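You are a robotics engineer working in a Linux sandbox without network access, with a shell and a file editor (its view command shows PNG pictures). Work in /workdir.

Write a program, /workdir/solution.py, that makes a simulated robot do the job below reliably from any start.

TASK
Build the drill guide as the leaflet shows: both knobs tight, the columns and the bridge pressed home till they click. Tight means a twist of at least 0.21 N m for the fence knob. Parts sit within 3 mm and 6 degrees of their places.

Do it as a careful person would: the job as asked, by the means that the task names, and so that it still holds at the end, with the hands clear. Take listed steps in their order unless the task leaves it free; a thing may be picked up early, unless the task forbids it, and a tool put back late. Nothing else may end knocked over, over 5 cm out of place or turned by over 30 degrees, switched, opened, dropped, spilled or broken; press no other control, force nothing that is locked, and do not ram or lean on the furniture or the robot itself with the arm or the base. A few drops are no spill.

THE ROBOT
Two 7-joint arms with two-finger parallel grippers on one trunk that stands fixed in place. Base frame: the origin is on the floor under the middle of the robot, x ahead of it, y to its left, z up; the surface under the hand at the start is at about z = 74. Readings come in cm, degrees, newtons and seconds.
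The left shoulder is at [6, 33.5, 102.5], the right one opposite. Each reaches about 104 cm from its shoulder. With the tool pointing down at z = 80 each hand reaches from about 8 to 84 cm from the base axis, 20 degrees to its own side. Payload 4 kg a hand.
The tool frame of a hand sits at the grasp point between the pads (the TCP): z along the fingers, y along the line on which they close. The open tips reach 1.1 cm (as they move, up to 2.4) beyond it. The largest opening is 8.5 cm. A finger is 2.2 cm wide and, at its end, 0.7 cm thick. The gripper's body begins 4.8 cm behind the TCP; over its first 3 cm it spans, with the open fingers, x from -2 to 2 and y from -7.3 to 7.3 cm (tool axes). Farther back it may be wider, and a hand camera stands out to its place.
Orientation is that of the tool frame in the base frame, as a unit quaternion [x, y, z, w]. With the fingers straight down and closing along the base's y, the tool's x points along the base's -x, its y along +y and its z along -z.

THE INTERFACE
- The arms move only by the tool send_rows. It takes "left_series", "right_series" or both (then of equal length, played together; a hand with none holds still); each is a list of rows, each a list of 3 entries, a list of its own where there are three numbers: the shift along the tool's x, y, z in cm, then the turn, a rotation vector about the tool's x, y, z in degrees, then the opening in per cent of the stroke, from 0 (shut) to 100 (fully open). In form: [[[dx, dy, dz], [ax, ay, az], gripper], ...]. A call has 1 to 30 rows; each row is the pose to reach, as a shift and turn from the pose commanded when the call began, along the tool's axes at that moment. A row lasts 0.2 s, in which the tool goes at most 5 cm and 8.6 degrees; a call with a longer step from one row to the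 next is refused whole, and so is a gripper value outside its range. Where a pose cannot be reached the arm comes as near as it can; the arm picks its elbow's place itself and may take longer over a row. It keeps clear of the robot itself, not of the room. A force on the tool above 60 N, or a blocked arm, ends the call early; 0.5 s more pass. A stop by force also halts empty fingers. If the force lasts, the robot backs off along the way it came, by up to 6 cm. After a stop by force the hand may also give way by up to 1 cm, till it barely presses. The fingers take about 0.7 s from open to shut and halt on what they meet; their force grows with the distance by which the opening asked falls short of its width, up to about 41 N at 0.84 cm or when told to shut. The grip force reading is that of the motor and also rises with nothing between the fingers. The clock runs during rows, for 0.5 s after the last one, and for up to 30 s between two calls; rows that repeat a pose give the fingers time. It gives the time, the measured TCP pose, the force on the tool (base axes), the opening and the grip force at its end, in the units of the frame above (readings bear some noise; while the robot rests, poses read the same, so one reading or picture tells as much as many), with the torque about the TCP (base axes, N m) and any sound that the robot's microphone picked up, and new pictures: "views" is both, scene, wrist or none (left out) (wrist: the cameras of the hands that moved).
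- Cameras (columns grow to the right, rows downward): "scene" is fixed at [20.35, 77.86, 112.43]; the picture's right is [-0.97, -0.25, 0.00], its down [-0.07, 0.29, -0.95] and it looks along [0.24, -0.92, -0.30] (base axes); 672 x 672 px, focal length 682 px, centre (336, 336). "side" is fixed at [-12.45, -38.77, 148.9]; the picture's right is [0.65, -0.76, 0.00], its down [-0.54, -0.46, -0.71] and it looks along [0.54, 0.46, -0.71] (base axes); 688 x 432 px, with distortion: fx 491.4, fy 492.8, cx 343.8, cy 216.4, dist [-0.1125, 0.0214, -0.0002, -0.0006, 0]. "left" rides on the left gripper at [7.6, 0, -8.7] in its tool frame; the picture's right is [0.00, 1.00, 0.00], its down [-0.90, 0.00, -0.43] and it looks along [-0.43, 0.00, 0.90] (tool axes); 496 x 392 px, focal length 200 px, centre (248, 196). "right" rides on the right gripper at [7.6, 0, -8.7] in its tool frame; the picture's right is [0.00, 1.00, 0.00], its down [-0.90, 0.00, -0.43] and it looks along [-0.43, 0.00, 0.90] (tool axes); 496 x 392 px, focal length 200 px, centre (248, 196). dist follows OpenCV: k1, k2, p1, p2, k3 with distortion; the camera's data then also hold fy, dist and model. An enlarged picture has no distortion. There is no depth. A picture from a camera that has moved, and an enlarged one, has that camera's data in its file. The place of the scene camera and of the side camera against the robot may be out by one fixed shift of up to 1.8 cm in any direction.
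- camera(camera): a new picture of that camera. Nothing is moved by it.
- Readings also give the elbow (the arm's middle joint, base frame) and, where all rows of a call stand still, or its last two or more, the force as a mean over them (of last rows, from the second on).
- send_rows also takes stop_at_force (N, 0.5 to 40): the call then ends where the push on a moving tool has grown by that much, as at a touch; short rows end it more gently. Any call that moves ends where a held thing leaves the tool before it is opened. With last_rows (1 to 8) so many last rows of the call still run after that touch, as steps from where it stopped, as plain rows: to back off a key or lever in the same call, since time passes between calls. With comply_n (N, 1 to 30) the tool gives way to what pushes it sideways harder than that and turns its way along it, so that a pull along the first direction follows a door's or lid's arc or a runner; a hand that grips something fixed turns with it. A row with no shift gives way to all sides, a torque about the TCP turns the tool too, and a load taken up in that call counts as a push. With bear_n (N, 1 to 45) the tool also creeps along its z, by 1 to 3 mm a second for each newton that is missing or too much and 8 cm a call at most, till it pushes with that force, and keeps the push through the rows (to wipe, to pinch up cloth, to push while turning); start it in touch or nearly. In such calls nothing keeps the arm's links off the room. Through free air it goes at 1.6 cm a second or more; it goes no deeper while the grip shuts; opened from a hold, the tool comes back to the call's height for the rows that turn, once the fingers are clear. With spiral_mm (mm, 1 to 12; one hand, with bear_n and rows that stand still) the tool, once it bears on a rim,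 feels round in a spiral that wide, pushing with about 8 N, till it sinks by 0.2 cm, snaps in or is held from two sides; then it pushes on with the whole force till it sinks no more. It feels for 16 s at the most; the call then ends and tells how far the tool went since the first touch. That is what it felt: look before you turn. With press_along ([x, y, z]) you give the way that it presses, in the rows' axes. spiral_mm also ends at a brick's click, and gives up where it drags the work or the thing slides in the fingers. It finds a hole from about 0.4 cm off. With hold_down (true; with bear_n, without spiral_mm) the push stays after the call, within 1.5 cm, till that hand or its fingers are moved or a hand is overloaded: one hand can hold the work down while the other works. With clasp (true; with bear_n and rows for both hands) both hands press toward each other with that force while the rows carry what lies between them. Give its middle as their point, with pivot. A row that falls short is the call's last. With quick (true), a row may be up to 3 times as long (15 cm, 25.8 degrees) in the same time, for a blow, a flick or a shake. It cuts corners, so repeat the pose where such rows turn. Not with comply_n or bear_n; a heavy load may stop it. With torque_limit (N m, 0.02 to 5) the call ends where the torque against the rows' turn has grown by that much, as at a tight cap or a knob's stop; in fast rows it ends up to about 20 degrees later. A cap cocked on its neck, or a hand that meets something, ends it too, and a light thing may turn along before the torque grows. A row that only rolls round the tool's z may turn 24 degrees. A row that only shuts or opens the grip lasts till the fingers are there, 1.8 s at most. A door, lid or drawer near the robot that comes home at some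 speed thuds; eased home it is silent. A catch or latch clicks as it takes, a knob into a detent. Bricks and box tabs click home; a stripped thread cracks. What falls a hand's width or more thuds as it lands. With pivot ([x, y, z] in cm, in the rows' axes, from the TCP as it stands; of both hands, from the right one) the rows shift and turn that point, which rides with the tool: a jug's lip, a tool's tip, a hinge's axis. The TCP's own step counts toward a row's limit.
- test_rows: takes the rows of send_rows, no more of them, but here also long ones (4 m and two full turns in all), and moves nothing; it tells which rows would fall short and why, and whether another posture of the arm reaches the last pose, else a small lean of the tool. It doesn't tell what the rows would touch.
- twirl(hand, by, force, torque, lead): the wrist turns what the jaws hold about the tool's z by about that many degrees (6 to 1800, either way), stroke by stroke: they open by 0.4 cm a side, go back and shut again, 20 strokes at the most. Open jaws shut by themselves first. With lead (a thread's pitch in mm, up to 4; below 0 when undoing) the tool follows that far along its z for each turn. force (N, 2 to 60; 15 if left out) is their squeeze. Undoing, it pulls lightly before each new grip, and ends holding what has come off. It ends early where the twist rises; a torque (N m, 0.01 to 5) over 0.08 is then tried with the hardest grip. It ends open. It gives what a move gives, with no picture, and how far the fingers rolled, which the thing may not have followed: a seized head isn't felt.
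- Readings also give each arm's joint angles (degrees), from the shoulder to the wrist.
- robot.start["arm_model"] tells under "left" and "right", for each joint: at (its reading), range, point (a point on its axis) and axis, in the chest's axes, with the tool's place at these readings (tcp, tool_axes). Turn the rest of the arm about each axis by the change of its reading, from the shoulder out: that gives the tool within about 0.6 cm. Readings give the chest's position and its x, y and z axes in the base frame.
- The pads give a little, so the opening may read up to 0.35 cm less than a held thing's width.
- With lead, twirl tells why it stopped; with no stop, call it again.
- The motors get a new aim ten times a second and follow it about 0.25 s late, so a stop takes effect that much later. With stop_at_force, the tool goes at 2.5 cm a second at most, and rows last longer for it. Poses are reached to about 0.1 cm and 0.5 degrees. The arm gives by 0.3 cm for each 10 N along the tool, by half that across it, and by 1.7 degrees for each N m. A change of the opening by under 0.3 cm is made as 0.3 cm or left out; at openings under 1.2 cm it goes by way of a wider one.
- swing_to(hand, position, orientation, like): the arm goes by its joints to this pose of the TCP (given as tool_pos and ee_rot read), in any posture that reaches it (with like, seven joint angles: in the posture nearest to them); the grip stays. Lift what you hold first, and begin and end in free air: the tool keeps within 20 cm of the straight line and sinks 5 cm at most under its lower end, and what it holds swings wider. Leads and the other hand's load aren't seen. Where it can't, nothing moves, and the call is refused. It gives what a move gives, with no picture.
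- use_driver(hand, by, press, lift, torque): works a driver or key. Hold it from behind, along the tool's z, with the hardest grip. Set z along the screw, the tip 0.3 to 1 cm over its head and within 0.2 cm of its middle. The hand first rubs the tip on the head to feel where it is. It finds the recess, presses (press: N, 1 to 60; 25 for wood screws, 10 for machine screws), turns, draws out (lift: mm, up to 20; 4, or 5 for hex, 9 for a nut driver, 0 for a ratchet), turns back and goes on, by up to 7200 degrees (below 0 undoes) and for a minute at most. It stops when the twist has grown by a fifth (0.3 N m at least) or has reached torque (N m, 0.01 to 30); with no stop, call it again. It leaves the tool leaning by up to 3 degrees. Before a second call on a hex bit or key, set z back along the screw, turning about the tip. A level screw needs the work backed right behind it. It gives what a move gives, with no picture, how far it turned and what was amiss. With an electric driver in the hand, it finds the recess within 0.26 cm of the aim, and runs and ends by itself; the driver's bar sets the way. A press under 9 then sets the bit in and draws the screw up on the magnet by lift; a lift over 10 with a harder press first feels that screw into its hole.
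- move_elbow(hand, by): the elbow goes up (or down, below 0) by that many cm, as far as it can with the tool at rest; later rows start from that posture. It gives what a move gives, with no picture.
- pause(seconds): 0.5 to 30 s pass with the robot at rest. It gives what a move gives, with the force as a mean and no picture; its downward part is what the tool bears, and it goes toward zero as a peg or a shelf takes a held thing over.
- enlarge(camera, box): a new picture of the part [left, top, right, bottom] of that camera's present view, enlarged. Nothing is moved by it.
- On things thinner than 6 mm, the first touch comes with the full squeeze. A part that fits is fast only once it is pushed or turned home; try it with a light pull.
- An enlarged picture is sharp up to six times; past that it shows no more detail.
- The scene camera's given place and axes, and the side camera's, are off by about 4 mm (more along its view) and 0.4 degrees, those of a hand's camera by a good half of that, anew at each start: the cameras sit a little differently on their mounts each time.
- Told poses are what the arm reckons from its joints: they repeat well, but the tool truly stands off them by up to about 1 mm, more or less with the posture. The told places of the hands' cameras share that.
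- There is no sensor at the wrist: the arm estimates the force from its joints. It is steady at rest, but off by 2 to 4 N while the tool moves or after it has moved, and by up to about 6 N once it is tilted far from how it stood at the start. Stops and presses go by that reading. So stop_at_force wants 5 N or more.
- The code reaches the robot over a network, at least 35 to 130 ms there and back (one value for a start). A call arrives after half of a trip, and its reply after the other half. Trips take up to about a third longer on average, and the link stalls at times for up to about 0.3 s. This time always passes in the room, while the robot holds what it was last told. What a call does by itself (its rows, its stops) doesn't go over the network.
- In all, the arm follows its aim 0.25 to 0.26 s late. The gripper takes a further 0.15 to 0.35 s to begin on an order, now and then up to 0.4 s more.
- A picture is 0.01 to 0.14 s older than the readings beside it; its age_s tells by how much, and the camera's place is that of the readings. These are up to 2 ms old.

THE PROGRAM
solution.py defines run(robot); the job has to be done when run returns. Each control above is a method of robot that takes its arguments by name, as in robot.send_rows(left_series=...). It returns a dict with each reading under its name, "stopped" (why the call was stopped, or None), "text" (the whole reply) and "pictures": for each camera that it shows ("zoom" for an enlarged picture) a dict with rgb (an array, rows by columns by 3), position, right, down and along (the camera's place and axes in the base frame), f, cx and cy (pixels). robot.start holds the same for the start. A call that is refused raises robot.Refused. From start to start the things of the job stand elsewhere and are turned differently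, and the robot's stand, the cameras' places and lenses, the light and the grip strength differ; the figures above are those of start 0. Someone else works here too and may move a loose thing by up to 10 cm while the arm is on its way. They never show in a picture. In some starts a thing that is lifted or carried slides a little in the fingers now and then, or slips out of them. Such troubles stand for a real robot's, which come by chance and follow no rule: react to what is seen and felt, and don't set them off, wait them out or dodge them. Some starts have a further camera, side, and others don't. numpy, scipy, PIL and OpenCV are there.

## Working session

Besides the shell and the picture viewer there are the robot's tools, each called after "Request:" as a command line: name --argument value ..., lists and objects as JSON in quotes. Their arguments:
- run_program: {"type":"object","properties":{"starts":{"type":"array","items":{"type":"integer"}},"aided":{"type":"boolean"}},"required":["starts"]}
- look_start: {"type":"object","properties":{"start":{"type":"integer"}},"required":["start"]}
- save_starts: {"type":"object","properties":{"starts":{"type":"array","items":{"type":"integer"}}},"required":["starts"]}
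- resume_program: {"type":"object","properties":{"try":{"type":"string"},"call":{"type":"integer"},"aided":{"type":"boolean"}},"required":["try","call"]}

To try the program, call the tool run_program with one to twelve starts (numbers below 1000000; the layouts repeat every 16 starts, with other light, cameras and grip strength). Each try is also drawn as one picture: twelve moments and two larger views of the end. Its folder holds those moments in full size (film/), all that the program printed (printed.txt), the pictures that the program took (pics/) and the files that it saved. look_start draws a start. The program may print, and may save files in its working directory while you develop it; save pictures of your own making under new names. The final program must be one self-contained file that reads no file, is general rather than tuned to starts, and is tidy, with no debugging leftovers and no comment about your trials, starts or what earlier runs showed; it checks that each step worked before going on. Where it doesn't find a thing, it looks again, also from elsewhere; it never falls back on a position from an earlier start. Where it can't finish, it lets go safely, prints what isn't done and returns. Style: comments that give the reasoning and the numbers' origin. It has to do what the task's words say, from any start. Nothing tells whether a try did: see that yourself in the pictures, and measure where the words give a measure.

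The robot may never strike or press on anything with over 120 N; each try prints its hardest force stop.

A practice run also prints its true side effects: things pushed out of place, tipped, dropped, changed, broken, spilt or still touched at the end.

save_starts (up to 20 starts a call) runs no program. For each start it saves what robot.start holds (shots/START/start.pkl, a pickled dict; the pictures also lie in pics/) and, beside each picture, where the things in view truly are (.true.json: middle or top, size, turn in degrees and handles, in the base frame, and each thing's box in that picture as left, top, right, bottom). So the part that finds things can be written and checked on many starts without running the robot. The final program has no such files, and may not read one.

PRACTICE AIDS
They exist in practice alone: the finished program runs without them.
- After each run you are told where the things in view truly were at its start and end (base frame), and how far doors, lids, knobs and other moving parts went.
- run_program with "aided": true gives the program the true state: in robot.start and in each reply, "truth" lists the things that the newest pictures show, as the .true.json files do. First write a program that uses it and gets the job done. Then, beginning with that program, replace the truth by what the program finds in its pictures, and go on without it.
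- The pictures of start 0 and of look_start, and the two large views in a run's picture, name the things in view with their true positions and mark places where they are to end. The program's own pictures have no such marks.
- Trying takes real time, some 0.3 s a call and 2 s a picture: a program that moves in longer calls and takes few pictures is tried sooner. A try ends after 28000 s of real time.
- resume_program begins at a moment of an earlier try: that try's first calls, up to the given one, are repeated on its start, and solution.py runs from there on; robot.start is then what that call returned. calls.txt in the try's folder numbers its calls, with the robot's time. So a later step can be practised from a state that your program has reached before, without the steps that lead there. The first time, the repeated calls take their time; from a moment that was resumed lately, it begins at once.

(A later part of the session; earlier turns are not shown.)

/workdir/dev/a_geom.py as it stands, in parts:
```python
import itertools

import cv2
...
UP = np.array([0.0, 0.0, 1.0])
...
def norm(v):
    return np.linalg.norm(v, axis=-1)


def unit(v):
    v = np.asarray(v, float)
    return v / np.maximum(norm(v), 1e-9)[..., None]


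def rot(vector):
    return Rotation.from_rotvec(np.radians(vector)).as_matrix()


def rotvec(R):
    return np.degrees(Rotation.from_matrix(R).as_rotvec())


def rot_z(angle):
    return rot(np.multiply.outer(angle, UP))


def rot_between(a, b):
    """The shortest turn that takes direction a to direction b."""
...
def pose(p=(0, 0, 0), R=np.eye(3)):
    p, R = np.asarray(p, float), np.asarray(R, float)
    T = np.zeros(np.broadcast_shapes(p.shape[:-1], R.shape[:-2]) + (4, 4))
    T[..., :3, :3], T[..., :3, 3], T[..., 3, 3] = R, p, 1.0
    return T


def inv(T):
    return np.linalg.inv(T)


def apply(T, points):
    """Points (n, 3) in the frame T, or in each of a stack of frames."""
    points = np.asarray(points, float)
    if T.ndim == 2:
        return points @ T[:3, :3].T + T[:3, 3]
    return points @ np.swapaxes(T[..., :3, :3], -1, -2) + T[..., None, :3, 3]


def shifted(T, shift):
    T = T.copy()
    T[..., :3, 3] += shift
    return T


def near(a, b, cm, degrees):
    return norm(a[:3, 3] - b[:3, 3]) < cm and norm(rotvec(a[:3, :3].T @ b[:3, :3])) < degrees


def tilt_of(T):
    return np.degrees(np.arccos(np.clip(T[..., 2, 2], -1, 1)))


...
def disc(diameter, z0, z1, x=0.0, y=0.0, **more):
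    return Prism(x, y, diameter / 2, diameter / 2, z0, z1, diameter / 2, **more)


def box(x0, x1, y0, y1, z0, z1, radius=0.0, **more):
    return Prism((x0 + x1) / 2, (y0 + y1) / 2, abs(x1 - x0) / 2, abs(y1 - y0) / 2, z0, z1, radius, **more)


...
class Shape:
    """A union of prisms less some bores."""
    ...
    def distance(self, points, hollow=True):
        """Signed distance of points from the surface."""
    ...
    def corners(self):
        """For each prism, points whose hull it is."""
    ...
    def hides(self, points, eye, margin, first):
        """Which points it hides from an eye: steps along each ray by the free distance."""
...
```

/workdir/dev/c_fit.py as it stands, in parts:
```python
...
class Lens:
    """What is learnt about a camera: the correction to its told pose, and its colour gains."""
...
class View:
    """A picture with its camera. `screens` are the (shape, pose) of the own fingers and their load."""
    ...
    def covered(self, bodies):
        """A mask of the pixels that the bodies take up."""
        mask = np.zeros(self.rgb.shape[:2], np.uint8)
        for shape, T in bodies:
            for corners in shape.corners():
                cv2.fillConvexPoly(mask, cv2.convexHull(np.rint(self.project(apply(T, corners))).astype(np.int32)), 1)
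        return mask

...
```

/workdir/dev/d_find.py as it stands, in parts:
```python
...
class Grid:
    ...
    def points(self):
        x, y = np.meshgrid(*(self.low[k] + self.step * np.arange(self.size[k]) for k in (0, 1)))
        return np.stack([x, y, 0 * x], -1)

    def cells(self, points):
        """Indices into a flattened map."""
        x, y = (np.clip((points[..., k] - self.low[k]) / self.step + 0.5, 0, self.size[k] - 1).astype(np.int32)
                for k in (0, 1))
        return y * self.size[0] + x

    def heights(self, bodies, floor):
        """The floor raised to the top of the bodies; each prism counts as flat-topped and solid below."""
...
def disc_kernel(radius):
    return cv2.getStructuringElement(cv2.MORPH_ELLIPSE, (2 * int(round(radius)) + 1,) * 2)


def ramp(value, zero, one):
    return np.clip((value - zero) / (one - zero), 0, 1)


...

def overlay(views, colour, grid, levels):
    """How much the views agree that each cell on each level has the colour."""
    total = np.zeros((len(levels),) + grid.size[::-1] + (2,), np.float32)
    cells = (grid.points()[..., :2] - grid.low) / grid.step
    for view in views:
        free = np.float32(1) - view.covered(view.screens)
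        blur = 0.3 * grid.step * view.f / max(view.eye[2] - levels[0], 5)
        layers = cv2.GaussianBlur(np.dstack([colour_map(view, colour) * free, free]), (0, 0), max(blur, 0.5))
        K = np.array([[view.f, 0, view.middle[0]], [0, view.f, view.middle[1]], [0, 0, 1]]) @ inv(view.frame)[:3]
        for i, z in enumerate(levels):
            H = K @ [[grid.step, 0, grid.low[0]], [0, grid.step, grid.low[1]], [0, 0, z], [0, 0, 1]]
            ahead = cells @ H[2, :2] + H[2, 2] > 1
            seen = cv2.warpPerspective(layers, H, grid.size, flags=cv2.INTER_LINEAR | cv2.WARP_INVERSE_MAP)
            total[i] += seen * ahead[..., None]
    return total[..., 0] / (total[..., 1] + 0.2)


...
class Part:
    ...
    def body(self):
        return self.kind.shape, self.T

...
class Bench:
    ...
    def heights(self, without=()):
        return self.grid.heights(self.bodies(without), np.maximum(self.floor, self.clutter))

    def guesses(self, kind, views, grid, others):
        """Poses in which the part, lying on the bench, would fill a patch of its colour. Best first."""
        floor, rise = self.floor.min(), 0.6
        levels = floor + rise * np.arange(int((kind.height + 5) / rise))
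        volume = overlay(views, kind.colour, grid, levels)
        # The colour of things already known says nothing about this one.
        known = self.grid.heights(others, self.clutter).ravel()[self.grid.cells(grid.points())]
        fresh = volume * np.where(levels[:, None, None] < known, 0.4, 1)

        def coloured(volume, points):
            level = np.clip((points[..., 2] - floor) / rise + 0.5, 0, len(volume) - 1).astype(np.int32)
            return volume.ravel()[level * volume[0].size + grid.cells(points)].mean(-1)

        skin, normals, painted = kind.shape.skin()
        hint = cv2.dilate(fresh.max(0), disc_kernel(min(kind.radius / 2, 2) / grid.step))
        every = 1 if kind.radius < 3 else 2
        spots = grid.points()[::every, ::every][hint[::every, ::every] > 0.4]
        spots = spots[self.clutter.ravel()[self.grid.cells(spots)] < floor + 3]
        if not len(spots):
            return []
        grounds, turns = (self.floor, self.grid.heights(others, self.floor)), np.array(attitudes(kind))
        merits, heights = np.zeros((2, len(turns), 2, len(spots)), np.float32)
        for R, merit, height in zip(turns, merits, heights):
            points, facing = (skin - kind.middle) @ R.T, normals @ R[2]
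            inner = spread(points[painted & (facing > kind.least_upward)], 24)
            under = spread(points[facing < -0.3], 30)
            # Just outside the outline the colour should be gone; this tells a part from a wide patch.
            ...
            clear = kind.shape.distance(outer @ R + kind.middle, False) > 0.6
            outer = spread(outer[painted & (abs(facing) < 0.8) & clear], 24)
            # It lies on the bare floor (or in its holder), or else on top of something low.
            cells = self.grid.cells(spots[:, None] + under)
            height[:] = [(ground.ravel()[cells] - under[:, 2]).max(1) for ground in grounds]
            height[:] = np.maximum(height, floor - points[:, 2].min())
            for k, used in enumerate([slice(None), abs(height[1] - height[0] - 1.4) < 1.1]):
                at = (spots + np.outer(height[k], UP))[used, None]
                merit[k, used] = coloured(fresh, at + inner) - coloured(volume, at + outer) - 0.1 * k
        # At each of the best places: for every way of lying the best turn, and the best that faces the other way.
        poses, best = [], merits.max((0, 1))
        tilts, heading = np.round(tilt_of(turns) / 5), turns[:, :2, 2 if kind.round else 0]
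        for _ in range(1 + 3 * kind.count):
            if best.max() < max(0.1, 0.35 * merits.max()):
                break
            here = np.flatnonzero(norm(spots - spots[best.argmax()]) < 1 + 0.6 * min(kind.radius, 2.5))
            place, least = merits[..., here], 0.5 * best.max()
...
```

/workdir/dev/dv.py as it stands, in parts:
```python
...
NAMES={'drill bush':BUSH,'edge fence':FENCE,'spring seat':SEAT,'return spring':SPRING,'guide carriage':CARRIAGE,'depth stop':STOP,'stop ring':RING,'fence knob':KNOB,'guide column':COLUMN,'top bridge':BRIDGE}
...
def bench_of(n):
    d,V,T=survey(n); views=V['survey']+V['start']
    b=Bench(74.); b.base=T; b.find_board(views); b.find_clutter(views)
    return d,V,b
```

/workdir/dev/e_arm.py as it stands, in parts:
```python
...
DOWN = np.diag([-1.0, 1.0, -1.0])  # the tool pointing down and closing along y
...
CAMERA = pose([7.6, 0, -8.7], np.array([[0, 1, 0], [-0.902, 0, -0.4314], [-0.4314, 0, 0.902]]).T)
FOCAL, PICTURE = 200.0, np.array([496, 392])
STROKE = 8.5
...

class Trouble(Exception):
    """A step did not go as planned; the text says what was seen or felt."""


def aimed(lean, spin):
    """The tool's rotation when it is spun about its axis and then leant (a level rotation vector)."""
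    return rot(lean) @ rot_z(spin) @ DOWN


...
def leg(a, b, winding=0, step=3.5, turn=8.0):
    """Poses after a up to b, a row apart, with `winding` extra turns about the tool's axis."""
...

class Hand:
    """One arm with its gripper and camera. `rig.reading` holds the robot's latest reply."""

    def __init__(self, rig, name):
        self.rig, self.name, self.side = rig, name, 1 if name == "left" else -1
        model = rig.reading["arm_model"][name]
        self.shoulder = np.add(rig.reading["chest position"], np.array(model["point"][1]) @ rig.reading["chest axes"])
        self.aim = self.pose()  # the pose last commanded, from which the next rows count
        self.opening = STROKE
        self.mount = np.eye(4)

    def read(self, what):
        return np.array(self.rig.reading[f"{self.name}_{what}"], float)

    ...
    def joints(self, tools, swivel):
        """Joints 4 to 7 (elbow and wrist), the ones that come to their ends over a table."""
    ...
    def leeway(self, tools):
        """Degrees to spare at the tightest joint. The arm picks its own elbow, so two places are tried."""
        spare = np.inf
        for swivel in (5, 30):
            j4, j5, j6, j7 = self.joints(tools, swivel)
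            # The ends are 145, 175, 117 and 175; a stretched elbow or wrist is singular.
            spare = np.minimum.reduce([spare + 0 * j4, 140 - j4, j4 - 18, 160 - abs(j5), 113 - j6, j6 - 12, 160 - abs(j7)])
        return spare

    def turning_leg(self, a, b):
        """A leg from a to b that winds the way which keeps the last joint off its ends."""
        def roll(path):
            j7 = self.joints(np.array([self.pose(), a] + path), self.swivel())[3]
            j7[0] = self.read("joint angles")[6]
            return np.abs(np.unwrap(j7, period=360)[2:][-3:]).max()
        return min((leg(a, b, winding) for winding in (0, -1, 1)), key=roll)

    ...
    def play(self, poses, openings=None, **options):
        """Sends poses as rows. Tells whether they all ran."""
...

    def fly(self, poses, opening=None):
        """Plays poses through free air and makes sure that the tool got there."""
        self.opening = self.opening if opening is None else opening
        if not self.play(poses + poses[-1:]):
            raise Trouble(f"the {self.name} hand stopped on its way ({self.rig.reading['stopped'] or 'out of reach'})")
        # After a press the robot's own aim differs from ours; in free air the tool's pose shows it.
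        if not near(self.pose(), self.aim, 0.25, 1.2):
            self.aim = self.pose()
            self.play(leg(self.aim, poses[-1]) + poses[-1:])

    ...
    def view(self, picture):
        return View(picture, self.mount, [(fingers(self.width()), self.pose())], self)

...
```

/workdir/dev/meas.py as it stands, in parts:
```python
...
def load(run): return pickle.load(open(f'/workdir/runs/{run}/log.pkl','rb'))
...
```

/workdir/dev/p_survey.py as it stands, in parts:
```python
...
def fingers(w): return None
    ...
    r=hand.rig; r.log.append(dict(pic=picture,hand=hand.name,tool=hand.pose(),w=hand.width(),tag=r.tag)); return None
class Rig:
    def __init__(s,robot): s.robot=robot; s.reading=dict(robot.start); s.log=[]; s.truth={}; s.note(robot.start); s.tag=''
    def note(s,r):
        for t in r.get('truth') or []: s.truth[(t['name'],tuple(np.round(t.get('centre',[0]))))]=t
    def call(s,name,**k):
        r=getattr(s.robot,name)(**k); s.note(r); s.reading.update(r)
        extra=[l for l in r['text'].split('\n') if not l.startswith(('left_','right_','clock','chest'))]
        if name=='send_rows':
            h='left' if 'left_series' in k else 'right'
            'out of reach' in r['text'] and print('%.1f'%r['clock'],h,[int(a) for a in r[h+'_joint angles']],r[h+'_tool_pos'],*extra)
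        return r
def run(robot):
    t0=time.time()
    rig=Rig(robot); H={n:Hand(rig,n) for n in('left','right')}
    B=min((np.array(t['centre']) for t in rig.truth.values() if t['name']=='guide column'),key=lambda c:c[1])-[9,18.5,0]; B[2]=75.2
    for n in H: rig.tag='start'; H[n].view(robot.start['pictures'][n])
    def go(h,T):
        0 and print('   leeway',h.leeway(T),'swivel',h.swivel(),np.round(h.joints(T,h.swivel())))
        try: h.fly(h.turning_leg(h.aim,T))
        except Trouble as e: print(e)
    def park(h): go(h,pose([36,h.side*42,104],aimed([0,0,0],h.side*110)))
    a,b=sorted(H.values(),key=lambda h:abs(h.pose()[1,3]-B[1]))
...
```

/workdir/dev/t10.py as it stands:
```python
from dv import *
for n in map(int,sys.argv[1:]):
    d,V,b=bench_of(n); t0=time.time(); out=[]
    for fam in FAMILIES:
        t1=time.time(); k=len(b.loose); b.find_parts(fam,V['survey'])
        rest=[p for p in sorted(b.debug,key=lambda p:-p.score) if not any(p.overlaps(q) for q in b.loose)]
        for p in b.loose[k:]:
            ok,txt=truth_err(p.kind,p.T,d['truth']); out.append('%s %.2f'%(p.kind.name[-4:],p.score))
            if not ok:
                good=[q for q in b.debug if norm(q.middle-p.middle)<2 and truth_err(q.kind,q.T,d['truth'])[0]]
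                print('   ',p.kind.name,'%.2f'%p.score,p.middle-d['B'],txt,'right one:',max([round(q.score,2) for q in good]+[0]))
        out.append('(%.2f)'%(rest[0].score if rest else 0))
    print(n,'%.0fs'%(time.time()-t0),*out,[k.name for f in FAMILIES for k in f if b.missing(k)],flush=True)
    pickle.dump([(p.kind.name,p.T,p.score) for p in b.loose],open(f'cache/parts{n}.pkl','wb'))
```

```bash
cd /workdir/dev; python - <<'EOF'
s=open('d_find.py').read()
s=s.replace('''def overlay(views, colour, grid, levels):
    """How much the views agree that each cell on each level has the colour."""''','''def overlay(views, colour, grid, levels, known=()):
    """How much the views agree that each cell on each level has the colour. Known bodies are left out."""''')
s=s.replace("free = np.float32(1) - view.covered(view.screens)","free = np.float32(1) - cv2.dilate(view.covered(view.screens + list(known)), disc_kernel(2))")
s=s.replace('''        volume = overlay(views, kind.colour, grid, levels)
        # The colour of things already known says nothing about this one.
        known = self.grid.heights(others, self.clutter).ravel()[self.grid.cells(grid.points())]
        fresh = volume * np.where(levels[:, None, None] < known, 0.4, 1)

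        def coloured(volume, points):''','''        alike = [k.shape for k in [BASE] + sum(FAMILIES, []) if k.colour == kind.colour]
        volume = overlay(views, kind.colour, grid, levels, [body for body in others if body[0] in alike])

        def coloured(points):''').replace("coloured(fresh, at + inner) - coloured(volume, at + outer)","coloured(at + inner) - coloured(at + outer)").replace("cv2.dilate(fresh.max(0)","cv2.dilate(volume.max(0)")
s=s.replace("        spots = spots[self.clutter.ravel()[self.grid.cells(spots)] < floor + 3]\n","        tall = self.grid.heights([body for body in others if body[0] is TUB], self.clutter)\n        spots = spots[tall.ravel()[self.grid.cells(spots)] < floor + 3]\n")
open('d_find.py','w').write(s)
EOF
export OMP_NUM_THREADS=1; python t10.py 19 25 > /tmp/a.txt 2>&1 & python t10.py 20 21 >/tmp/b.txt; wait; cat /tmp/a.txt /tmp/b.txt; grep -rh "heard\|stopped\|stop" ../runs/012_start13/printed.txt ../runs/010_start13/printed.txt ../runs/011_start13/printed.txt| cut -c1-260 | head -30; cat probe_lib.py | head -70
```

```text
    carriage 0.25 [ 25.59 -13.67   2.11] -- [-0.58  0.21  0.4 ] tilt  74/ 75 yaw -173/-168 right one: 0
19 42s lumn 0.45 lumn 0.44 (0.00) iage 0.25 (0.13) idge 0.71 (0.05) ence 0.64 (0.19) ring 0.50 ring 0.44 (0.17) ring 0.70 (0.00) stop 0.59 bush 0.41 (0.31) knob 0.66 knob 0.59 seat 0.55 seat 0.42 (0.22) []
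25 41s lumn 0.47 lumn 0.45 (0.00) iage 0.46 (0.10) idge 0.52 (0.10) ence 0.65 (0.32) ring 0.51 ring 0.48 (0.21) ring 0.65 (0.00) bush 0.51 stop 0.50 (0.36) seat 0.65 knob 0.48 seat 0.32 knob 0.31 (0.16) []
    spring seat 0.21 [-19.07 -16.4    0.11] -- [-15.57 -31.4   -0.39] tilt  14/  0 right one: 0.63
20 47s lumn 0.47 lumn 0.46 (0.00) iage 0.56 (0.11) idge 0.61 (0.10) ence 0.46 (0.38) ring 0.59 ring 0.55 (0.11) ring 0.61 (0.00) bush 0.57 stop 0.50 (0.16) knob 0.63 knob 0.63 seat 0.61 seat 0.21 (0.16) []
    bush 0.48 [ 7.16 31.79 -0.07] -- [ 0.27  0.48 -0.24] tilt  50/ 90 right one: 0
21 44s lumn 0.54 lumn 0.53 (0.00) iage 0.60 (0.13) idge 0.69 (0.17) ence 0.69 (0.24) ring 0.55 ring 0.45 (0.20) ring 0.72 (0.00) stop 0.57 bush 0.48 (0.32) seat 0.69 seat 0.61 knob 0.60 knob 0.57 (0.24) []
16.6 l [38, 50, -4, 49, 3, 80, 47] [53.99, -8.51, 93.08] F [0.0, 0.1, -0.8] M [0.1, -0.3, 0.29] w 1.4 31.0 err [-0.01 -0.01  1.38] [-0.2  0.   0. ] stopped in row 9 (left hand): the force on the tool changed by as much as was asked; the commanded pose now lies
43.9 l [28, 40, -6, 68, 4, 70, 54] [54.03, 2.49, 93.11] F [-0.1, -0.8, -0.3] M [0.35, -0.09, 0.1] w 1.4 31.2 err [ 0.03 -0.01  1.41] [ 0.1  0.1 -0.1] stopped in row 9 (left hand): the force on the tool changed by as much as was asked; the commanded pose now li
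46.8 l [28, 41, -7, 70, 4, 68, 54] [54.01, 2.38, 92.09] F [-4.6, 3.1, 24.3] M [0.09, 0.23, 0.44] w 1.4 31.0 err [-0.02 -0.11 -1.02] [-0.3 -0.5 -0. ] heard: snap
68.1 l [38, 51, -6, 49, 5, 80, 46] [54.07, -8.27, 91.99] F [-1.4, 3.6, -0.5] M [0.07, -0.25, 0.12] w 0.0 24.8 err [0.07 0.23 2.99] [0.6 0.4 0.2] stopped in row 8 (left hand): the force on the tool changed by as much as was asked; the commanded pose now lies on
89.0 l [14, 44, -37, 65, 25, 77, -49] [53.94, 2.42, 95.55] F [-0.8, 0.1, 1.4] M [0.15, -0.23, 0.23] w 2.76 30.5 err [-0.06 -0.08  2.05] [-0.2  0.   0. ] stopped in row 5 (left hand): the force on the tool changed by as much as was asked; the commanded pose now
90.3 l [14, 44, -37, 65, 25, 77, -49] [53.94, 2.41, 95.54] F [-0.9, 0.1, 1.2] M [0.13, -0.22, 0.24] w 3.96 0.1 err [ 0.   -0.01 -0.01] [0. 0. 0.] heard: thud
130.8 l [9, 48, -56, 60, 38, 88, 34] [54.04, 2.6, 99.38] F [0.4, 1.5, 2.2] M [0.19, -0.08, 0.07] w 2.0 30.8 err [ 0.04  0.1  10.5 ] [ 0.3 -0.   0. ] stopped in row 4 (left hand): the force on the tool changed by as much as was asked; the commanded pose now lie
133.1 l [9, 48, -56, 60, 38, 88, 34] [54.03, 2.51, 99.38] F [0.8, 1.2, 1.3] M [0.08, 0.02, 0.07] w 3.25 0.1 err [-0.01 -0.09  0.  ] [0. 0. 0.] heard: thud
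226.6 r [45, 45, 12, 85, -12, 51, -2] [48.11, 0.44, 81.16] F [4.7, -2.2, 0.7] M [0.15, 0.64, 0.09] w 2.88 30.6 roll 170 stopped in row 7 (right hand): the torque grew by the amount asked; the commanded pose is now the measured one
import numpy as np, pickle
from scipy.spatial.transform import Rotation as Rot
DOWN=np.array([[-1,0,0],[0,1,0],[0,0,-1.]])
def Rz(a): return Rot.from_euler('z',a,degrees=True).as_matrix()
def Ry(a): return Rot.from_euler('y',a,degrees=True).as_matrix()
def tool(yaw=0,tilt=0): return Rz(yaw)@Ry(-tilt)@DOWN
class P:
    def __init__(s,robot):
        s.robot=robot; s.r=robot.start; s.g={'left':100,'right':100}; s.log=[]
        s.cmd={h:s.pose(h) for h in('left','right')}
        s.truth={}; s.note(robot.start)
    def note(s,r):
        for t in r.get('truth') or []:
            s.truth.setdefault(t['name'],[])
            L=s.truth[t['name']]
            L[:]=[u for u in L if np.linalg.norm(np.array(u['centre'])-t['centre'])>1.0]+[t]
    def pose(s,h):
        r=s.r; return np.array(r[h+'_tool_pos']),Rot.from_quat(r[h+'_ee_rot']).as_matrix()
    def move(s,h,p=None,R=None,g=None,v=3,w=7,hold=0,quiet=False,**k):
        p0,R0=s.cmd[h]
        p=p0 if p is None else np.array(p,float); R=R0 if R is None else R
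        if g is not None: s.g[h]=g
        d=R0.T@(p-p0); a=np.degrees(Rot.from_matrix(R0.T@R).as_rotvec())
        n=min(30-hold,int(max(np.linalg.norm(d)/v,np.linalg.norm(a)/w))+1)
        rows=[[list(d*i/n),list(a*i/n),s.g[h]] for i in range(1,n+1)]
        rows+=[rows[-1]]*hold
        s.r=s.robot.send_rows(**{h+'_series':rows},**k); s.note(s.r)
        q,Q=s.pose(h)
        s.cmd[h]=(p,R)
        if s.r['stopped'] or 'bear_n' in k or 'out of reach' in s.r['text']: s.cmd[h]=(q,Q)
        if not quiet: s.say(h,'err %s %s'%(np.round(q-p,2),np.round(np.degrees(Rot.from_matrix(Q@R.T).as_rotvec()),1)))
        return s.r
    def swing(s,h,p,R,**k):
        try:
            s.r=s.robot.swing_to(hand=h,position=[float(v) for v in p],orientation=[float(v) for v in Rot.from_matrix(R).as_quat()],**k)
            s.cmd[h]=(np.array(p,float),R); q,Q=s.pose(h)
            s.say(h,'swing err %s %s'%(np.round(q-p,2),np.round(np.degrees(Rot.from_matrix(Q@R.T).as_rotvec()),1))); print('   ',s.r[h+'_joint angles']); return True
        except s.robot.Refused as e: print('REFUSED',e); return False
    def shot(s,h,tag=''):
        r=s.robot.camera(camera=h); s.note(r)
        s.log.append(dict(tag=tag,hand=h,pic=r['pictures'][h],poses={k:s.pose(k) for k in('left','right')},truth=r.get('truth'),w={k:s.r[k+'_gripper_width'] for k in('left','right')}))
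    def say(s,h,x=''):
        r=s.r
        extra=[l for l in r['text'].split('\n') if not l.startswith(('left_','right_','clock','chest')) and 'joints allow' not in l]
        print('%.1f'%r['clock'],h[0],[int(a) for a in r[h+'_joint angles']],r[h+'_tool_pos'],'F',r[h+'_force'],'M',r[h+'_moment'],'w',r[h+'_gripper_width'],r[h+'_grip_force'],x,*extra)
    def proj(s,c,X):
        d=np.array(X)-c['position']; z=d@c['along']
        return c['cx']+c['f']*(d@c['right'])/z, c['cy']+c['f']*(d@c['down'])/z, z
    def cam(s,h):
        p,R=s.pose(h)
        return dict(position=p+R@[7.6,0,-8.7],right=R@[0,1,0],down=R@[-.902,0,-.4314],along=R@[-.4314,0,.902],f=200.2,cx=248,cy=196)
    def zoom(s,h,X,size,tag=''):
        u,v,z=s.proj(s.cam(h),X); w=max(41.5,200*size/2/z); hh=w*392/496
        u=min(max(u,w),496-w); v=min(max(v,hh),392-hh)
        r=s.robot.enlarge(camera=h,box=[int(u-w),int(v-hh),int(u+w),int(v+hh)]); s.note(r)
        s.log.append(dict(tag=tag,hand=h,pic=r['pictures']['zoom'],poses={k:s.pose(k) for k in('left','right')},truth=r.get('truth'),w={k:s.r[k+'_gripper_width'] for k in('left','right')}))
        return r
    def look(s,h,X,dist,yaw,tilt,size=None,tag=''):
        R=tool(yaw,tilt); c=np.array(X)-R[:,2]*dist
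        s.move(h,c+R@[-7.6,0,8.7],R,hold=1)
        if size: s.zoom(h,X,size,tag)
    def save(s,name='log.pkl'): pickle.dump(s.log,open(name,'wb'))
```

```bash
cd /workdir/dev; python - <<'EOF'
s=open('a_geom.py').read()
s=s.replace("import itertools\n","import functools\nimport itertools\n")
open('a_geom.py','w').write(s)
s=open('e_arm.py').read()
s=s.replace('''class Trouble(Exception):''','''def tip_of(width):
    """How far the finger tips reach past the TCP: 2.4 nearly shut and 1.1 open, as they swing on links."""
    return 2.4 - 5.7 * (1 - np.sqrt(1 - ((width / 2 - 0.6) / 5.7) ** 2))


def finger_boxes(width, gap):
    """Pads, their backs and the knuckles in the tool's frame, swept from a width to `gap` more on each side."""
    tip, inner, outer = tip_of(width), width / 2, width / 2 + gap
    return [b for s in (-1, 1) for b in (box(-1.1, 1.1, s * inner, s * (outer + 0.75), tip - 3.75, tip),
                                         box(-1.1, 1.1, s * inner, s * (outer + 1.35), tip - 3.9, tip - 0.65),
                                         box(-1.95, 1.95, s * (inner + 0.1), s * (outer + 3.1), -6, tip - 3.8))]


# Behind the fingers, as the pictures show them: links and palm, plug, camera, a second module, the wrist.
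HAND_BODY = [box(-1.95, 1.95, -7.3, 7.3, -10.3, -5.8), box(-1.95, 1.95, -3.8, 3.8, -6, -4.8),
             box(-5.6, -1.9, -1.3, 1.3, -12, -8.3), box(1.9, 9.7, -1.3, 1.3, -11.6, -8.3),
             box(3, 7, -4.6, 4.6, -16.2, -13.7), disc(9.0, -36, -10.3)]


def lattice(prisms, step):
    """Points on the prisms' surfaces, with their corners."""
    points = []
    for s in prisms:
        half = s.core + s.radius
        spans = [(s.centre[k] - half[k], s.centre[k] + half[k]) for k in (0, 1)] + [(s.z0, s.z1)]
        axes = [np.linspace(a, b, int(np.ceil((b - a) / (step * (2 if s.radius else 1)))) + 1) for a, b in spans]
        p = np.array(list(itertools.product(*axes)))
        p = p[((p == p.min(0)) | (p == p.max(0))).any(1)]
        if s.radius:
            p[:, :2] *= np.minimum(1, s.radius / np.maximum(norm(p[:, :2]), 0.1))[:, None]
        points.append(p)
    return np.vstack(points)


BODY_POINTS = lattice(HAND_BODY, 1.3)


@functools.lru_cache(None)
def finger_points(width, gap):
    boxes = finger_boxes(width, gap)
    return np.vstack([lattice([b], 1.0 if k % 3 == 2 else 0.6) for k, b in enumerate(boxes)])


@functools.lru_cache(None)
def gripper(width):
    """What of the gripper stands in its camera's view."""
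    return Shape(finger_boxes(width, 0) + HAND_BODY[:2])


class Trouble(Exception):''')
s=s.replace('''        self.opening = STROKE
        self.mount = np.eye(4)
''','''        self.opening = STROKE
        self.lens = Lens()
        self.held = None  # a Part, with its pose in the tool's frame
''')
s=s.replace('''class Hand:
    """One arm with its gripper and camera. `rig.reading` holds the robot's latest reply."""
''','''class Rig:
    """The robot and its latest readings."""

    def __init__(self, robot):
        self.robot, self.reading = robot, dict(robot.start)
        self.clicks = 0

    def call(self, name, **arguments):
        try:
            reply = getattr(self.robot, name)(**arguments)
        except self.robot.Refused as reason:
            raise Trouble(f"the robot refused a move ({reason})") from reason
        self.reading.update(reply)
        self.clicks += sum(line.count("snap") + line.count("click")
                           for line in reply["text"].splitlines() if line.startswith("heard"))
        return reply


class Hand:
    """One arm with its gripper and camera."""
''')
a=s.index("    def fly(self"); 
s=s[:a]+'''    def fly(self, poses, openings=None):
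        """Plays poses through free air and makes sure that the tool got there."""
        if not self.play(poses + poses[-1:], openings and openings + openings[-1:]):
            raise Trouble(f"the {self.name} hand stopped on its way ({self.rig.reading['stopped'] or 'out of reach'})")
        # After a press the robot's own aim differs from ours; in free air the tool's pose shows it.
        if not near(self.pose(), self.aim, 0.25, 1.2):
            self.aim = self.pose()
            self.play(leg(self.aim, poses[-1]) + poses[-1:])

    def go(self, goal):
        self.fly(leg(self.aim, goal))

    def feel(self, goal, force=6.0):
        """Goes slowly toward the goal. Tells whether it got there without a touch."""
        return self.play(leg(self.aim, goal, step=0.3, turn=2.0), stop_at_force=force)

    def jaws(self, opening):
        self.play([self.aim], [opening])

    # -- looking

    def view(self, picture):
        return View(picture, self.lens, [(gripper(round(self.width(), 1)), self.pose())])

    def snap(self, box):
        return self.view(self.rig.call("enlarge", camera=self.name, box=[int(v) for v in box])["pictures"]["zoom"])

    def look(self, points):
        """A picture enlarged on the given points."""
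        q = apply(inv(self.pose() @ CAMERA @ self.lens.mount), points)
        pixels = np.clip(PICTURE / 2 + FOCAL * q[:, :2] / np.maximum(q[:, 2:], 1), 0, PICTURE)
        low, high = pixels.min(0), pixels.max(0)
        size = PICTURE * np.clip(((high - low) / PICTURE).max(), 1 / 6, 1)  # no more detail past six times
        corner = np.clip((low + high - size) / 2, 0, PICTURE - size)
        return self.snap(np.append(corner, corner + size))


def viewpoint(eye, target, spin):
    """The tool's pose that has the camera at `eye` and the target in the part clear of the fingers."""
    R = aimed(rotvec(rot_between(-UP, unit(target - eye))), spin)
    return pose(eye - R @ CAMERA[:3, 3], R)


def around(points, margin):
    """The points, spread by a margin every way."""
    return (np.reshape(points, (-1, 1, 3)) + margin * np.vstack([np.eye(3), -np.eye(3)])).reshape(-1, 3)
'''
s=s.replace("j6 - 12, 160","j6 - 20, 160")
open('e_arm.py','w').write(s)
EOF
cat > f_plan.py <<'EOF'


# ---------------------------------------------------------------------------
# Planning: how to take a part, where to look from, which way to go
# ---------------------------------------------------------------------------

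class Space:
    """The bench as height maps, widened sideways by several margins."""

    def __init__(self, bench, without=()):
        self.grid, self.bench, self.heights = bench.grid, bench, bench.heights(without)
        self.maps = {}

    def lift(self, tools, points, margin):
        """How far each tool pose must rise for the points that ride on it to clear the bench."""
        if margin not in self.maps:
            self.maps[margin] = cv2.dilate(self.heights, disc_kernel(margin / self.grid.step)).ravel()
        lifts = [np.zeros(0)]
        for first in range(0, len(tools), 500):
            at = apply(tools[first:first + 500], points)
            lifts.append((self.maps[margin][self.grid.cells(at)] - at[..., 2]).max(-1))
        return np.concatenate(lifts)

    def shortfall(self, tools, width, gap):
        """How far each pose lies too low for the gripper. The pictures place things to about 1 mm."""
        return np.maximum(self.lift(tools, finger_points(width, gap), 0.15) + 0.12,
                          self.lift(tools, BODY_POINTS, 0.6) + 0.5)

    def crowding(self, tools, width, gap):
        """A cost for poses that clear their neighbours only narrowly."""
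        return (0.6 * (self.lift(tools, finger_points(width, gap), 0.6) > -0.1)
                + 0.6 * (self.lift(tools, BODY_POINTS, 2.0) > -1))

    def headroom(self, tools, hand):
        """The rise after which a hand and its load may travel: low, since a load may slip, but well clear."""
        points = np.vstack([finger_points(0.0, STROKE / 2), BODY_POINTS])
        if hand.held:
            points = np.vstack([points, apply(hand.held.T, lattice(hand.held.kind.shape.solids, 1.0))])
        lowest = apply(tools, points)[..., 2].min(-1)
        # The springs, 6 tall, are the tallest of the small things that might stand where they weren't seen.
        return np.maximum(self.lift(tools, points, 2.0) + 1.5, self.bench.floor.max() + 7.0 - lowest)


def route(space, hand, goal):
    """Poses to the goal: up as far as needed, across, and down. Also gives the number of those that rise."""
    level = np.array([hand.aim] + hand.turning_leg(hand.aim, goal))
    z = level[:, 2, 3] + np.maximum(space.headroom(level, hand), 0)
    z = ndimage.maximum_filter1d(z, 3)
    level[:, 2, 3] = np.minimum(np.maximum.accumulate(z), np.maximum.accumulate(z[::-1])[::-1])
    poses = leg(hand.aim, level[0]) if level[0, 2, 3] > hand.aim[2, 3] + 0.05 else []
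    rising = len(poses)
    for a, b in zip(level, list(level[1:]) + [goal]):
        poses += leg(a, b, step=4.5, turn=8.3) if not near(a, b, 0.01, 0.1) else []
    return poses or [goal], rising


def lookouts(space, hand, target, radius, count, others):
    """Poses from which the hand's camera sees a place from different sides, in a handy order."""
    nearest = max(17.0, 2.2 * radius)
    # The fingers hide what lies more than 33 degrees inward from the tool's axis.
    inward = max(33 - np.degrees(np.arcsin(radius / nearest)), 8)
    tools, ways = [], []
    for azimuth, lean in itertools.product(range(0, 360, 20), (4, 18)):
        way = rot_z(azimuth) @ rot([0, inward + lean, 0]) @ UP
        R = rot_z(azimuth) @ rot([0, lean, 0]) @ rot_z(180) @ DOWN
        farther = pose(target + np.outer(nearest + np.arange(0, 18, 2), way) - R @ CAMERA[:3, 3], R)
        tools += list(farther[space.headroom(farther, hand) <= 0][:1])
        ways += [way] * (len(tools) - len(ways))
    tools, ways = np.reshape(tools, (-1, 4, 4)), np.array(ways)
    eyes, chosen = (tools @ CAMERA)[:, :3, 3], []
    marks = around(target + 0.3 * UP, 0.3 * radius)[[0, 1, 2, 3, 4]]
    hidden = [np.any([shape.hides(apply(inv(T), marks), apply(inv(T), eye), 0.2, 0.5) for shape, T in others], 0).mean()
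              if others else 0 for eye in eyes]
    cost = np.where(hand.leeway(tools) > 3, 0.04 * norm(eyes - target) + 3 * np.array(hidden) + ways[:, 2], np.inf)
    roll, now = hand.joints(tools, 15)[3], hand.read("joint angles")[6]
    for _ in range(count if np.isfinite(cost).any() else 0):
        best = (cost + abs(roll - now) / 250).argmin()
        chosen.append(tools[best])
        cost, now = cost + 3 * ramp(norm(ways - ways[best]), 1.0, 0.2), roll[best]
    return chosen


class Grasps:
    """All the ways to hold a kind of part: the tool's pose in the part's frame, the width, and a cost."""

    def __init__(self, kind):
        self.kind, rows = kind, []
        for rank, (centre, width, band, azimuths) in enumerate(kind.grips):
            tip = tip_of(width)
            for slant, depth, side in itertools.product(range(-165, 181, 15), (0.05, 0.3, 0.55, 0.9, 1.4, 2.0),
                                                        (0, -0.45, 0.45, -0.8, 0.8)):
                # The line along which a pad meets the part, and the length of it that lies well on the pad.
                R, held = rot([0, slant, 0]) @ DOWN, np.array([side, 0, tip - depth])
                x, _, z = (held + np.outer(np.linspace(-0.5, 0.5, 21) * band, R[2])).T
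                contact = band * np.mean((abs(x) < 1.0) & (z < tip - 0.1) & (z > tip - 3.6))
                cost = 1.5 * (1 - min(contact, 2.5) / min(band, 2.5)) + 0.6 * abs(side) + 0.5 * rank
                turns = rot_z(np.array(azimuths) - 90.0) @ R if contact > 0.48 else []
                rows += [(pose(centre - turn @ held, turn), width, cost) for turn in turns]
        self.tools, self.widths, self.costs = (np.array(column) for column in zip(*rows))
        self.checked = {}

    def fits(self, index):
        """Whether the gripper clears the part itself, also as it comes and goes."""
        if index not in self.checked:
            points = np.vstack([finger_points(self.widths[index] + 0.3, 0.75), BODY_POINTS])
            points = apply(self.tools[index], np.vstack([points - back * UP for back in (0, 1, 2.5)]))
            points = points[norm(points - self.kind.shape.centre) < self.kind.shape.reach + 0.2]
            self.checked[index] = not len(points) or self.kind.shape.distance(points, False).min() > 0.08
        return self.checked[index]


grasps_of = functools.lru_cache(None)(Grasps)


class Plan:
    """A hand takes a part by a grasp, its pads opened `gap` on each side, and brings it to a goal."""

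    def __init__(self, cost, hand, grasp, width, gap):
        self.cost, self.hand, self.grasp, self.width, self.gap = cost, hand, grasp, width, gap
        self.goal, self.drop = None, 0.0  # drop: how far above the goal the gripper has to let go


def awkwardness(hand, tools):
    """A cost for leaning and for joints near their ends, at a pose and above it; endless out of reach."""
    lean = 180 - tilt_of(tools)
    spare = np.minimum(hand.leeway(tools), hand.leeway(shifted(tools, 14 * UP)))
    across = ramp(-hand.side * tools[..., 1, 3], 10, 30)
    return np.where((spare > 0) & (lean < 63), (lean / 38) ** 2 + ramp(spare, 20, 0) + 2 * across, np.inf)


def ways_to_take(space, kind, T, hands):
    """The grasps by which a hand can take the part where it lies, best first."""
    grasps, plans = grasps_of(kind), []
    tools = T @ grasps.tools
    left = (tilt_of(tools) > 117) & (abs(tools[:, 2, 1]) < 0.45)  # pointing down; the pads near level
    for gap, extra in ((0.8, 0.0), (0.35, 0.7)):
        for width in np.unique(grasps.widths):
            index = np.flatnonzero(left & (grasps.widths == width))
            for back in (0, 3):
                index = index[space.shortfall(tools[index] @ pose(-back * UP), width, gap) <= 0]
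            left[index] = False
            costs = grasps.costs[index] + space.crowding(tools[index], width, gap) + extra
            for hand, bias in hands:
                plans += [(cost, i, hand, gap) for cost, i in zip(costs + bias + awkwardness(hand, tools[index]), index)]
    # A few grasps of every slant are kept, since the goal may need one that is not the handiest here.
    kept, counts = [], {}
    for cost, i, hand, gap in sorted(plans, key=lambda p: p[0]):
        slant = hand, tuple(np.round(grasps.tools[i, 2, :3], 2)) if kind.round else i // 4
        if np.isfinite(cost) and counts.get(slant, 0) < 4 and grasps.fits(i):
            counts[slant] = counts.get(slant, 0) + 1
            kept.append(Plan(cost, hand, grasps.tools[i], grasps.widths[i], gap))
    return kept


RELEASE_GAP = 0.4


def ways_to_bring(space, plans, goals, may_drop=0.0):
    """Each plan with the best of the goals that its grasp allows, best first."""
    done = []
    for plan in plans:
        tools = goals @ plan.grasp
        cost = awkwardness(plan.hand, tools)
        index = np.flatnonzero(np.isfinite(cost))
        drop = np.maximum.reduce([space.shortfall(tools[index] @ pose(-back * UP), plan.width, RELEASE_GAP)
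                                  for back in (0, 3)] + [0 * index])
        index, drop = index[drop <= may_drop], drop[drop <= may_drop]
        if len(index):
            crowding = space.crowding(shifted(tools[index], np.outer(drop, UP)), plan.width, RELEASE_GAP)
            cost = cost[index] + crowding + 0.3 * drop
            best = cost.argmin()
            done.append(Plan(plan.cost + cost[best], plan.hand, plan.grasp, plan.width, plan.gap))
            done[-1].goal, done[-1].drop = goals[index[best]], drop[best]
    return sorted(done, key=lambda p: p.cost)


def variants(kind, T):
    """The poses that are as good as T: a round part may be spun, a reversible one turned over."""
    poses = T @ pose(R=rot_z(np.arange(0, 360, 15.0))) if kind.round else T[None]
    return np.vstack([poses, poses @ pose(kind.height * UP, rot([180, 0, 0]))]) if kind.reversible else poses


def free_spots(space, radius, count):
    """The most open places on the board."""
    board = space.bench.floor.max()
    free = (abs(space.heights - board) < 0.05).astype(np.uint8)
    room, points, spots = cv2.distanceTransform(free, cv2.DIST_L2, 5) * space.grid.step, space.grid.points(), []
    while len(spots) < count and room.max() > radius:
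        spots.append(points.reshape(-1, 3)[room.argmax()])
        room[norm(points - spots[-1]) < 5] = 0
    return np.reshape(spots, (-1, 3)) + board * UP


def plan_for(bench, part, goal, may_drop, hands):
    """The best plan to bring a part to its goal, and whether it gets there.

    One grasp can turn a part by some 100 degrees at the most, and a cramped place may allow only a poor
    one. Then the plan is to lay it down in the open, in the way that makes the next grasp easy.
    """
    kind, space = part.kind, Space(bench, [part])
    takes = ways_to_take(space, kind, part.T, hands)
    goals = variants(kind, goal)
    direct = ways_to_bring(space, takes, goals, may_drop)[:1]
    if direct and direct[0].cost < 5:
        return direct[0], True
    choices = [(plan.cost, plan, True) for plan in direct]
    skin = kind.shape.skin()[0]
    for rest in sorted(kind.rests[:1 if kind is CARRIAGE else 9], key=lambda R: -R[2, 2]):
        if tilt_of(rest) > tilt_of(part.T) + 20 or any(cost < 7 for cost, _, _ in choices[len(direct):]):
            break
        lying = pose(-rest @ kind.middle * [1, 1, 0] - (skin @ rest[2]).min() * UP, rest)
        stays = []
        for spot, yaw in itertools.product(free_spots(space, 3.0, 4), (0, 90, 180, 270)):
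            turns = rot_z(yaw + np.arange(-30, 60, 30.0))
            poses = np.vstack([variants(kind, T)[::1 if rest[2, 2] < 0.9 else 4] for T in pose(spot, turns) @ lying])
            poses = poses[space.lift(poses, skin[::4], 0.6) < 0.05]
            stays += ways_to_bring(space, takes[:40], poses, 0.15)[:1]
        for plan in sorted(stays, key=lambda p: p.cost)[:5]:
            then = ways_to_bring(space, ways_to_take(space, kind, plan.goal, hands)[:60], goals, may_drop)
            choices.append((plan.cost + 1 + (then[0].cost if then else 20 + tilt_of(rest) / 10), plan, False))
    if not choices:
        raise Trouble(f"the {kind.name} lies where the fingers can't get at it")
    return min(choices, key=lambda c: c[0])[1:]
EOF
cat > t16.py <<'EOF'
from dv import *
KN={k.name:k for k in NAMES.values()}
STEPS=[(FENCE,(-4.8,0,.2),.0),(BUSH,(1.5,0,.1),.3),(KNOB,(-4.3,3.5,3.),.0),(KNOB,(-4.3,-3.5,3.),0),(COLUMN,(1.5,5.5,1.4),0),(COLUMN,(1.5,-5.5,1.4),0),(SEAT,(1.5,5.5,3.8),11),(SEAT,(1.5,-5.5,3.8),11),(SPRING,(1.5,5.5,4.8),7),(SPRING,(1.5,-5.5,4.8),7),(CARRIAGE,(1.5,0,5.6),0),(RING,(1.5,-5.5,13.8),2.5),(STOP,(-1.3,2.5,9.3),.5),(BRIDGE,(1.5,0,16.8),0)]
class R_:
    def __init__(s,d): s.reading=d
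for n in map(int,sys.argv[1:]):
    d,V,b=bench_of(n); B=d['B']
    b.loose=[Part(KN[k],T,s) for k,T,s in pickle.load(open(f'cache/parts{n}.pkl','rb'))]
    H=[Hand(R_(d['start']),h) for h in('left','right')]
    print('START',n)
    for kind,at,md in STEPS:
        part=[p for p in b.loose if p.kind is kind][0]
        for k in range(3):
            t0=time.time()
            try: p,ok=plan_for(b,part,b.base@pose(at),md,[(h,0) for h in H])
            except Trouble as e: print('  ',e); break
            a,c=part.T@p.grasp,p.goal@p.grasp
            if n==int(sys.argv[1]) or p.cost>2.5 or not ok: print('  %-12s'%kind.name,part.middle-B,'tilt %3.0f'%tilt_of(part.T),p.hand.name[0],ok,'cost %.1f gap %.2f drop %.1f'%(p.cost,p.gap,p.drop),'lean %.0f %.0f'%(180-tilt_of(a),180-tilt_of(c)),'held',apply(inv(p.grasp),kind.grips[0][0]),'' if ok else ('->',p.goal[:3,3]-B,round(tilt_of(p.goal))),'%.1fs'%(time.time()-t0),flush=True)
            if ok: break
            part.T=p.goal
        b.loose.remove(part); b.built.append((kind,pose(at)))
EOF
python t16.py 26 25 21
```

```text
START 26
  fence        [-14.78  -0.11   1.79] tilt   1 r True cost 0.6 gap 0.80 drop 0.0 lean 1 0 held [0.   0.   1.97]  0.4s
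  bush         [-16.29  23.98   1.23] tilt   0 l False cost 1.2 gap 0.80 drop 0.0 lean 15 15 held [ 0.   -0.    1.46] ('->', array([-15.5 , -17.9 ,  -0.06]), 0) 4.6s
  bush         [-15.5  -17.9    1.16] tilt   0 r True cost 1.6 gap 0.80 drop 0.1 lean 0 0 held [-0.8   0.    1.81]  0.5s
  knob         [-12.82 -12.12   1.25] tilt   0 l True cost 0.3 gap 0.80 drop 0.0 lean 15 15 held [0.   0.   1.44]  0.6s
  knob         [-19.59  -9.52   1.26] tilt   0 r True cost 0.3 gap 0.80 drop 0.0 lean 15 15 held [-0.    0.    1.44]  0.6s
  column       [ 8.93 18.52  8.28] tilt   0 l True cost 0.0 gap 0.80 drop 0.0 lean 0 0 held [0.  0.  1.5]  1.8s
  column       [ 8.86 25.06  8.3 ] tilt   0 l True cost 0.0 gap 0.80 drop 0.0 lean 0 0 held [0.  0.  1.5]  1.5s
  spring seat  [-7.09 14.88  0.54] tilt   0 l True cost 4.6 gap 0.80 drop 7.3 lean 15 15 held [ 0.45 -0.    2.05]  0.6s
  spring seat  [ 8.41 14.37  0.48] tilt   0 l True cost 3.5 gap 0.80 drop 7.4 lean 0 0 held [0.   0.   2.05]  0.4s
  spring       [-2.73 25.46  2.92] tilt   0 l True cost 2.5 gap 0.80 drop 3.4 lean 15 15 held [ 0.   -0.    0.98]  1.3s
  spring       [ 1.69 21.86  2.99] tilt   1 l True cost 2.5 gap 0.80 drop 3.4 lean 14 15 held [0.   0.   0.98]  1.2s
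  carriage     [  7.37 -19.76   7.15] tilt   0 r True cost 0.0 gap 0.80 drop 0.0 lean 0 0 held [0.  0.  0.2]  4.3s
  stop ring    [-5.75 19.87  0.68] tilt   0 l True cost 1.4 gap 0.80 drop 0.1 lean 15 15 held [-0.    0.    2.06]  0.7s
  depth stop   [-10.12 -26.8    5.26] tilt   1 r True cost 0.9 gap 0.80 drop 0.2 lean 14 15 held [-0.   -0.    1.84]  0.8s
  bridge       [ -3.22 -20.02   0.77] tilt   0 l True cost 0.7 gap 0.80 drop 0.0 lean 0 0 held [0.   0.   1.84]  0.2s
START 25
  bush         [-16.79  34.07  -0.22] tilt 180 r False cost 6.3 gap 0.80 drop 0.0 lean 60 30 held [-0.8  -0.    2.06] ('->', array([-12.  , -12.71,   1.29]), 90) 5.7s
  bush         [-13.05 -12.1    1.29] tilt  90 r False cost 0.3 gap 0.80 drop 0.0 lean 15 0 held [ 0.   -0.    2.06] ('->', array([-4.95, 15.82,  1.29]), 90) 2.8s
  bush         [-4.95 14.6   1.29] tilt  90 l False cost 4.8 gap 0.80 drop 0.0 lean 30 60 held [-0.    0.    1.81] ('->', array([-12.3 , -17.2 ,  -0.03]), 0) 5.0s
  knob         [14.82  9.57  0.18] tilt  86 l False cost 0.4 gap 0.80 drop 0.0 lean 5 0 held [-0.45  0.    2.04] ('->', array([-5.59, 13.49,  1.36]), 90) 2.6s
  knob         [-4.95 14.6   1.36] tilt  90 l True cost 3.1 gap 0.80 drop 0.0 lean 30 60 held [0.   0.   1.79]  0.2s
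  spring seat  [-11.02  19.17   0.48] tilt   0 l True cost 3.9 gap 0.80 drop 7.4 lean 0 0 held [0.   0.   2.05]  0.5s
  spring seat  [-7.37 28.85  0.53] tilt   0 l True cost 4.7 gap 0.80 drop 7.4 lean 0 0 held [-0.45  0.    2.05]  0.5s
START 21
   the bush lies where the fingers can't get at it
  spring seat  [-10.36   9.93   0.47] tilt   0 r True cost 3.3 gap 0.80 drop 7.4 lean 0 0 held [0.   0.   2.05]  0.4s
  spring seat  [11.29 11.49  0.55] tilt   0 l True cost 3.3 gap 0.80 drop 7.4 lean 0 0 held [0.   0.   2.05]  0.5s
```

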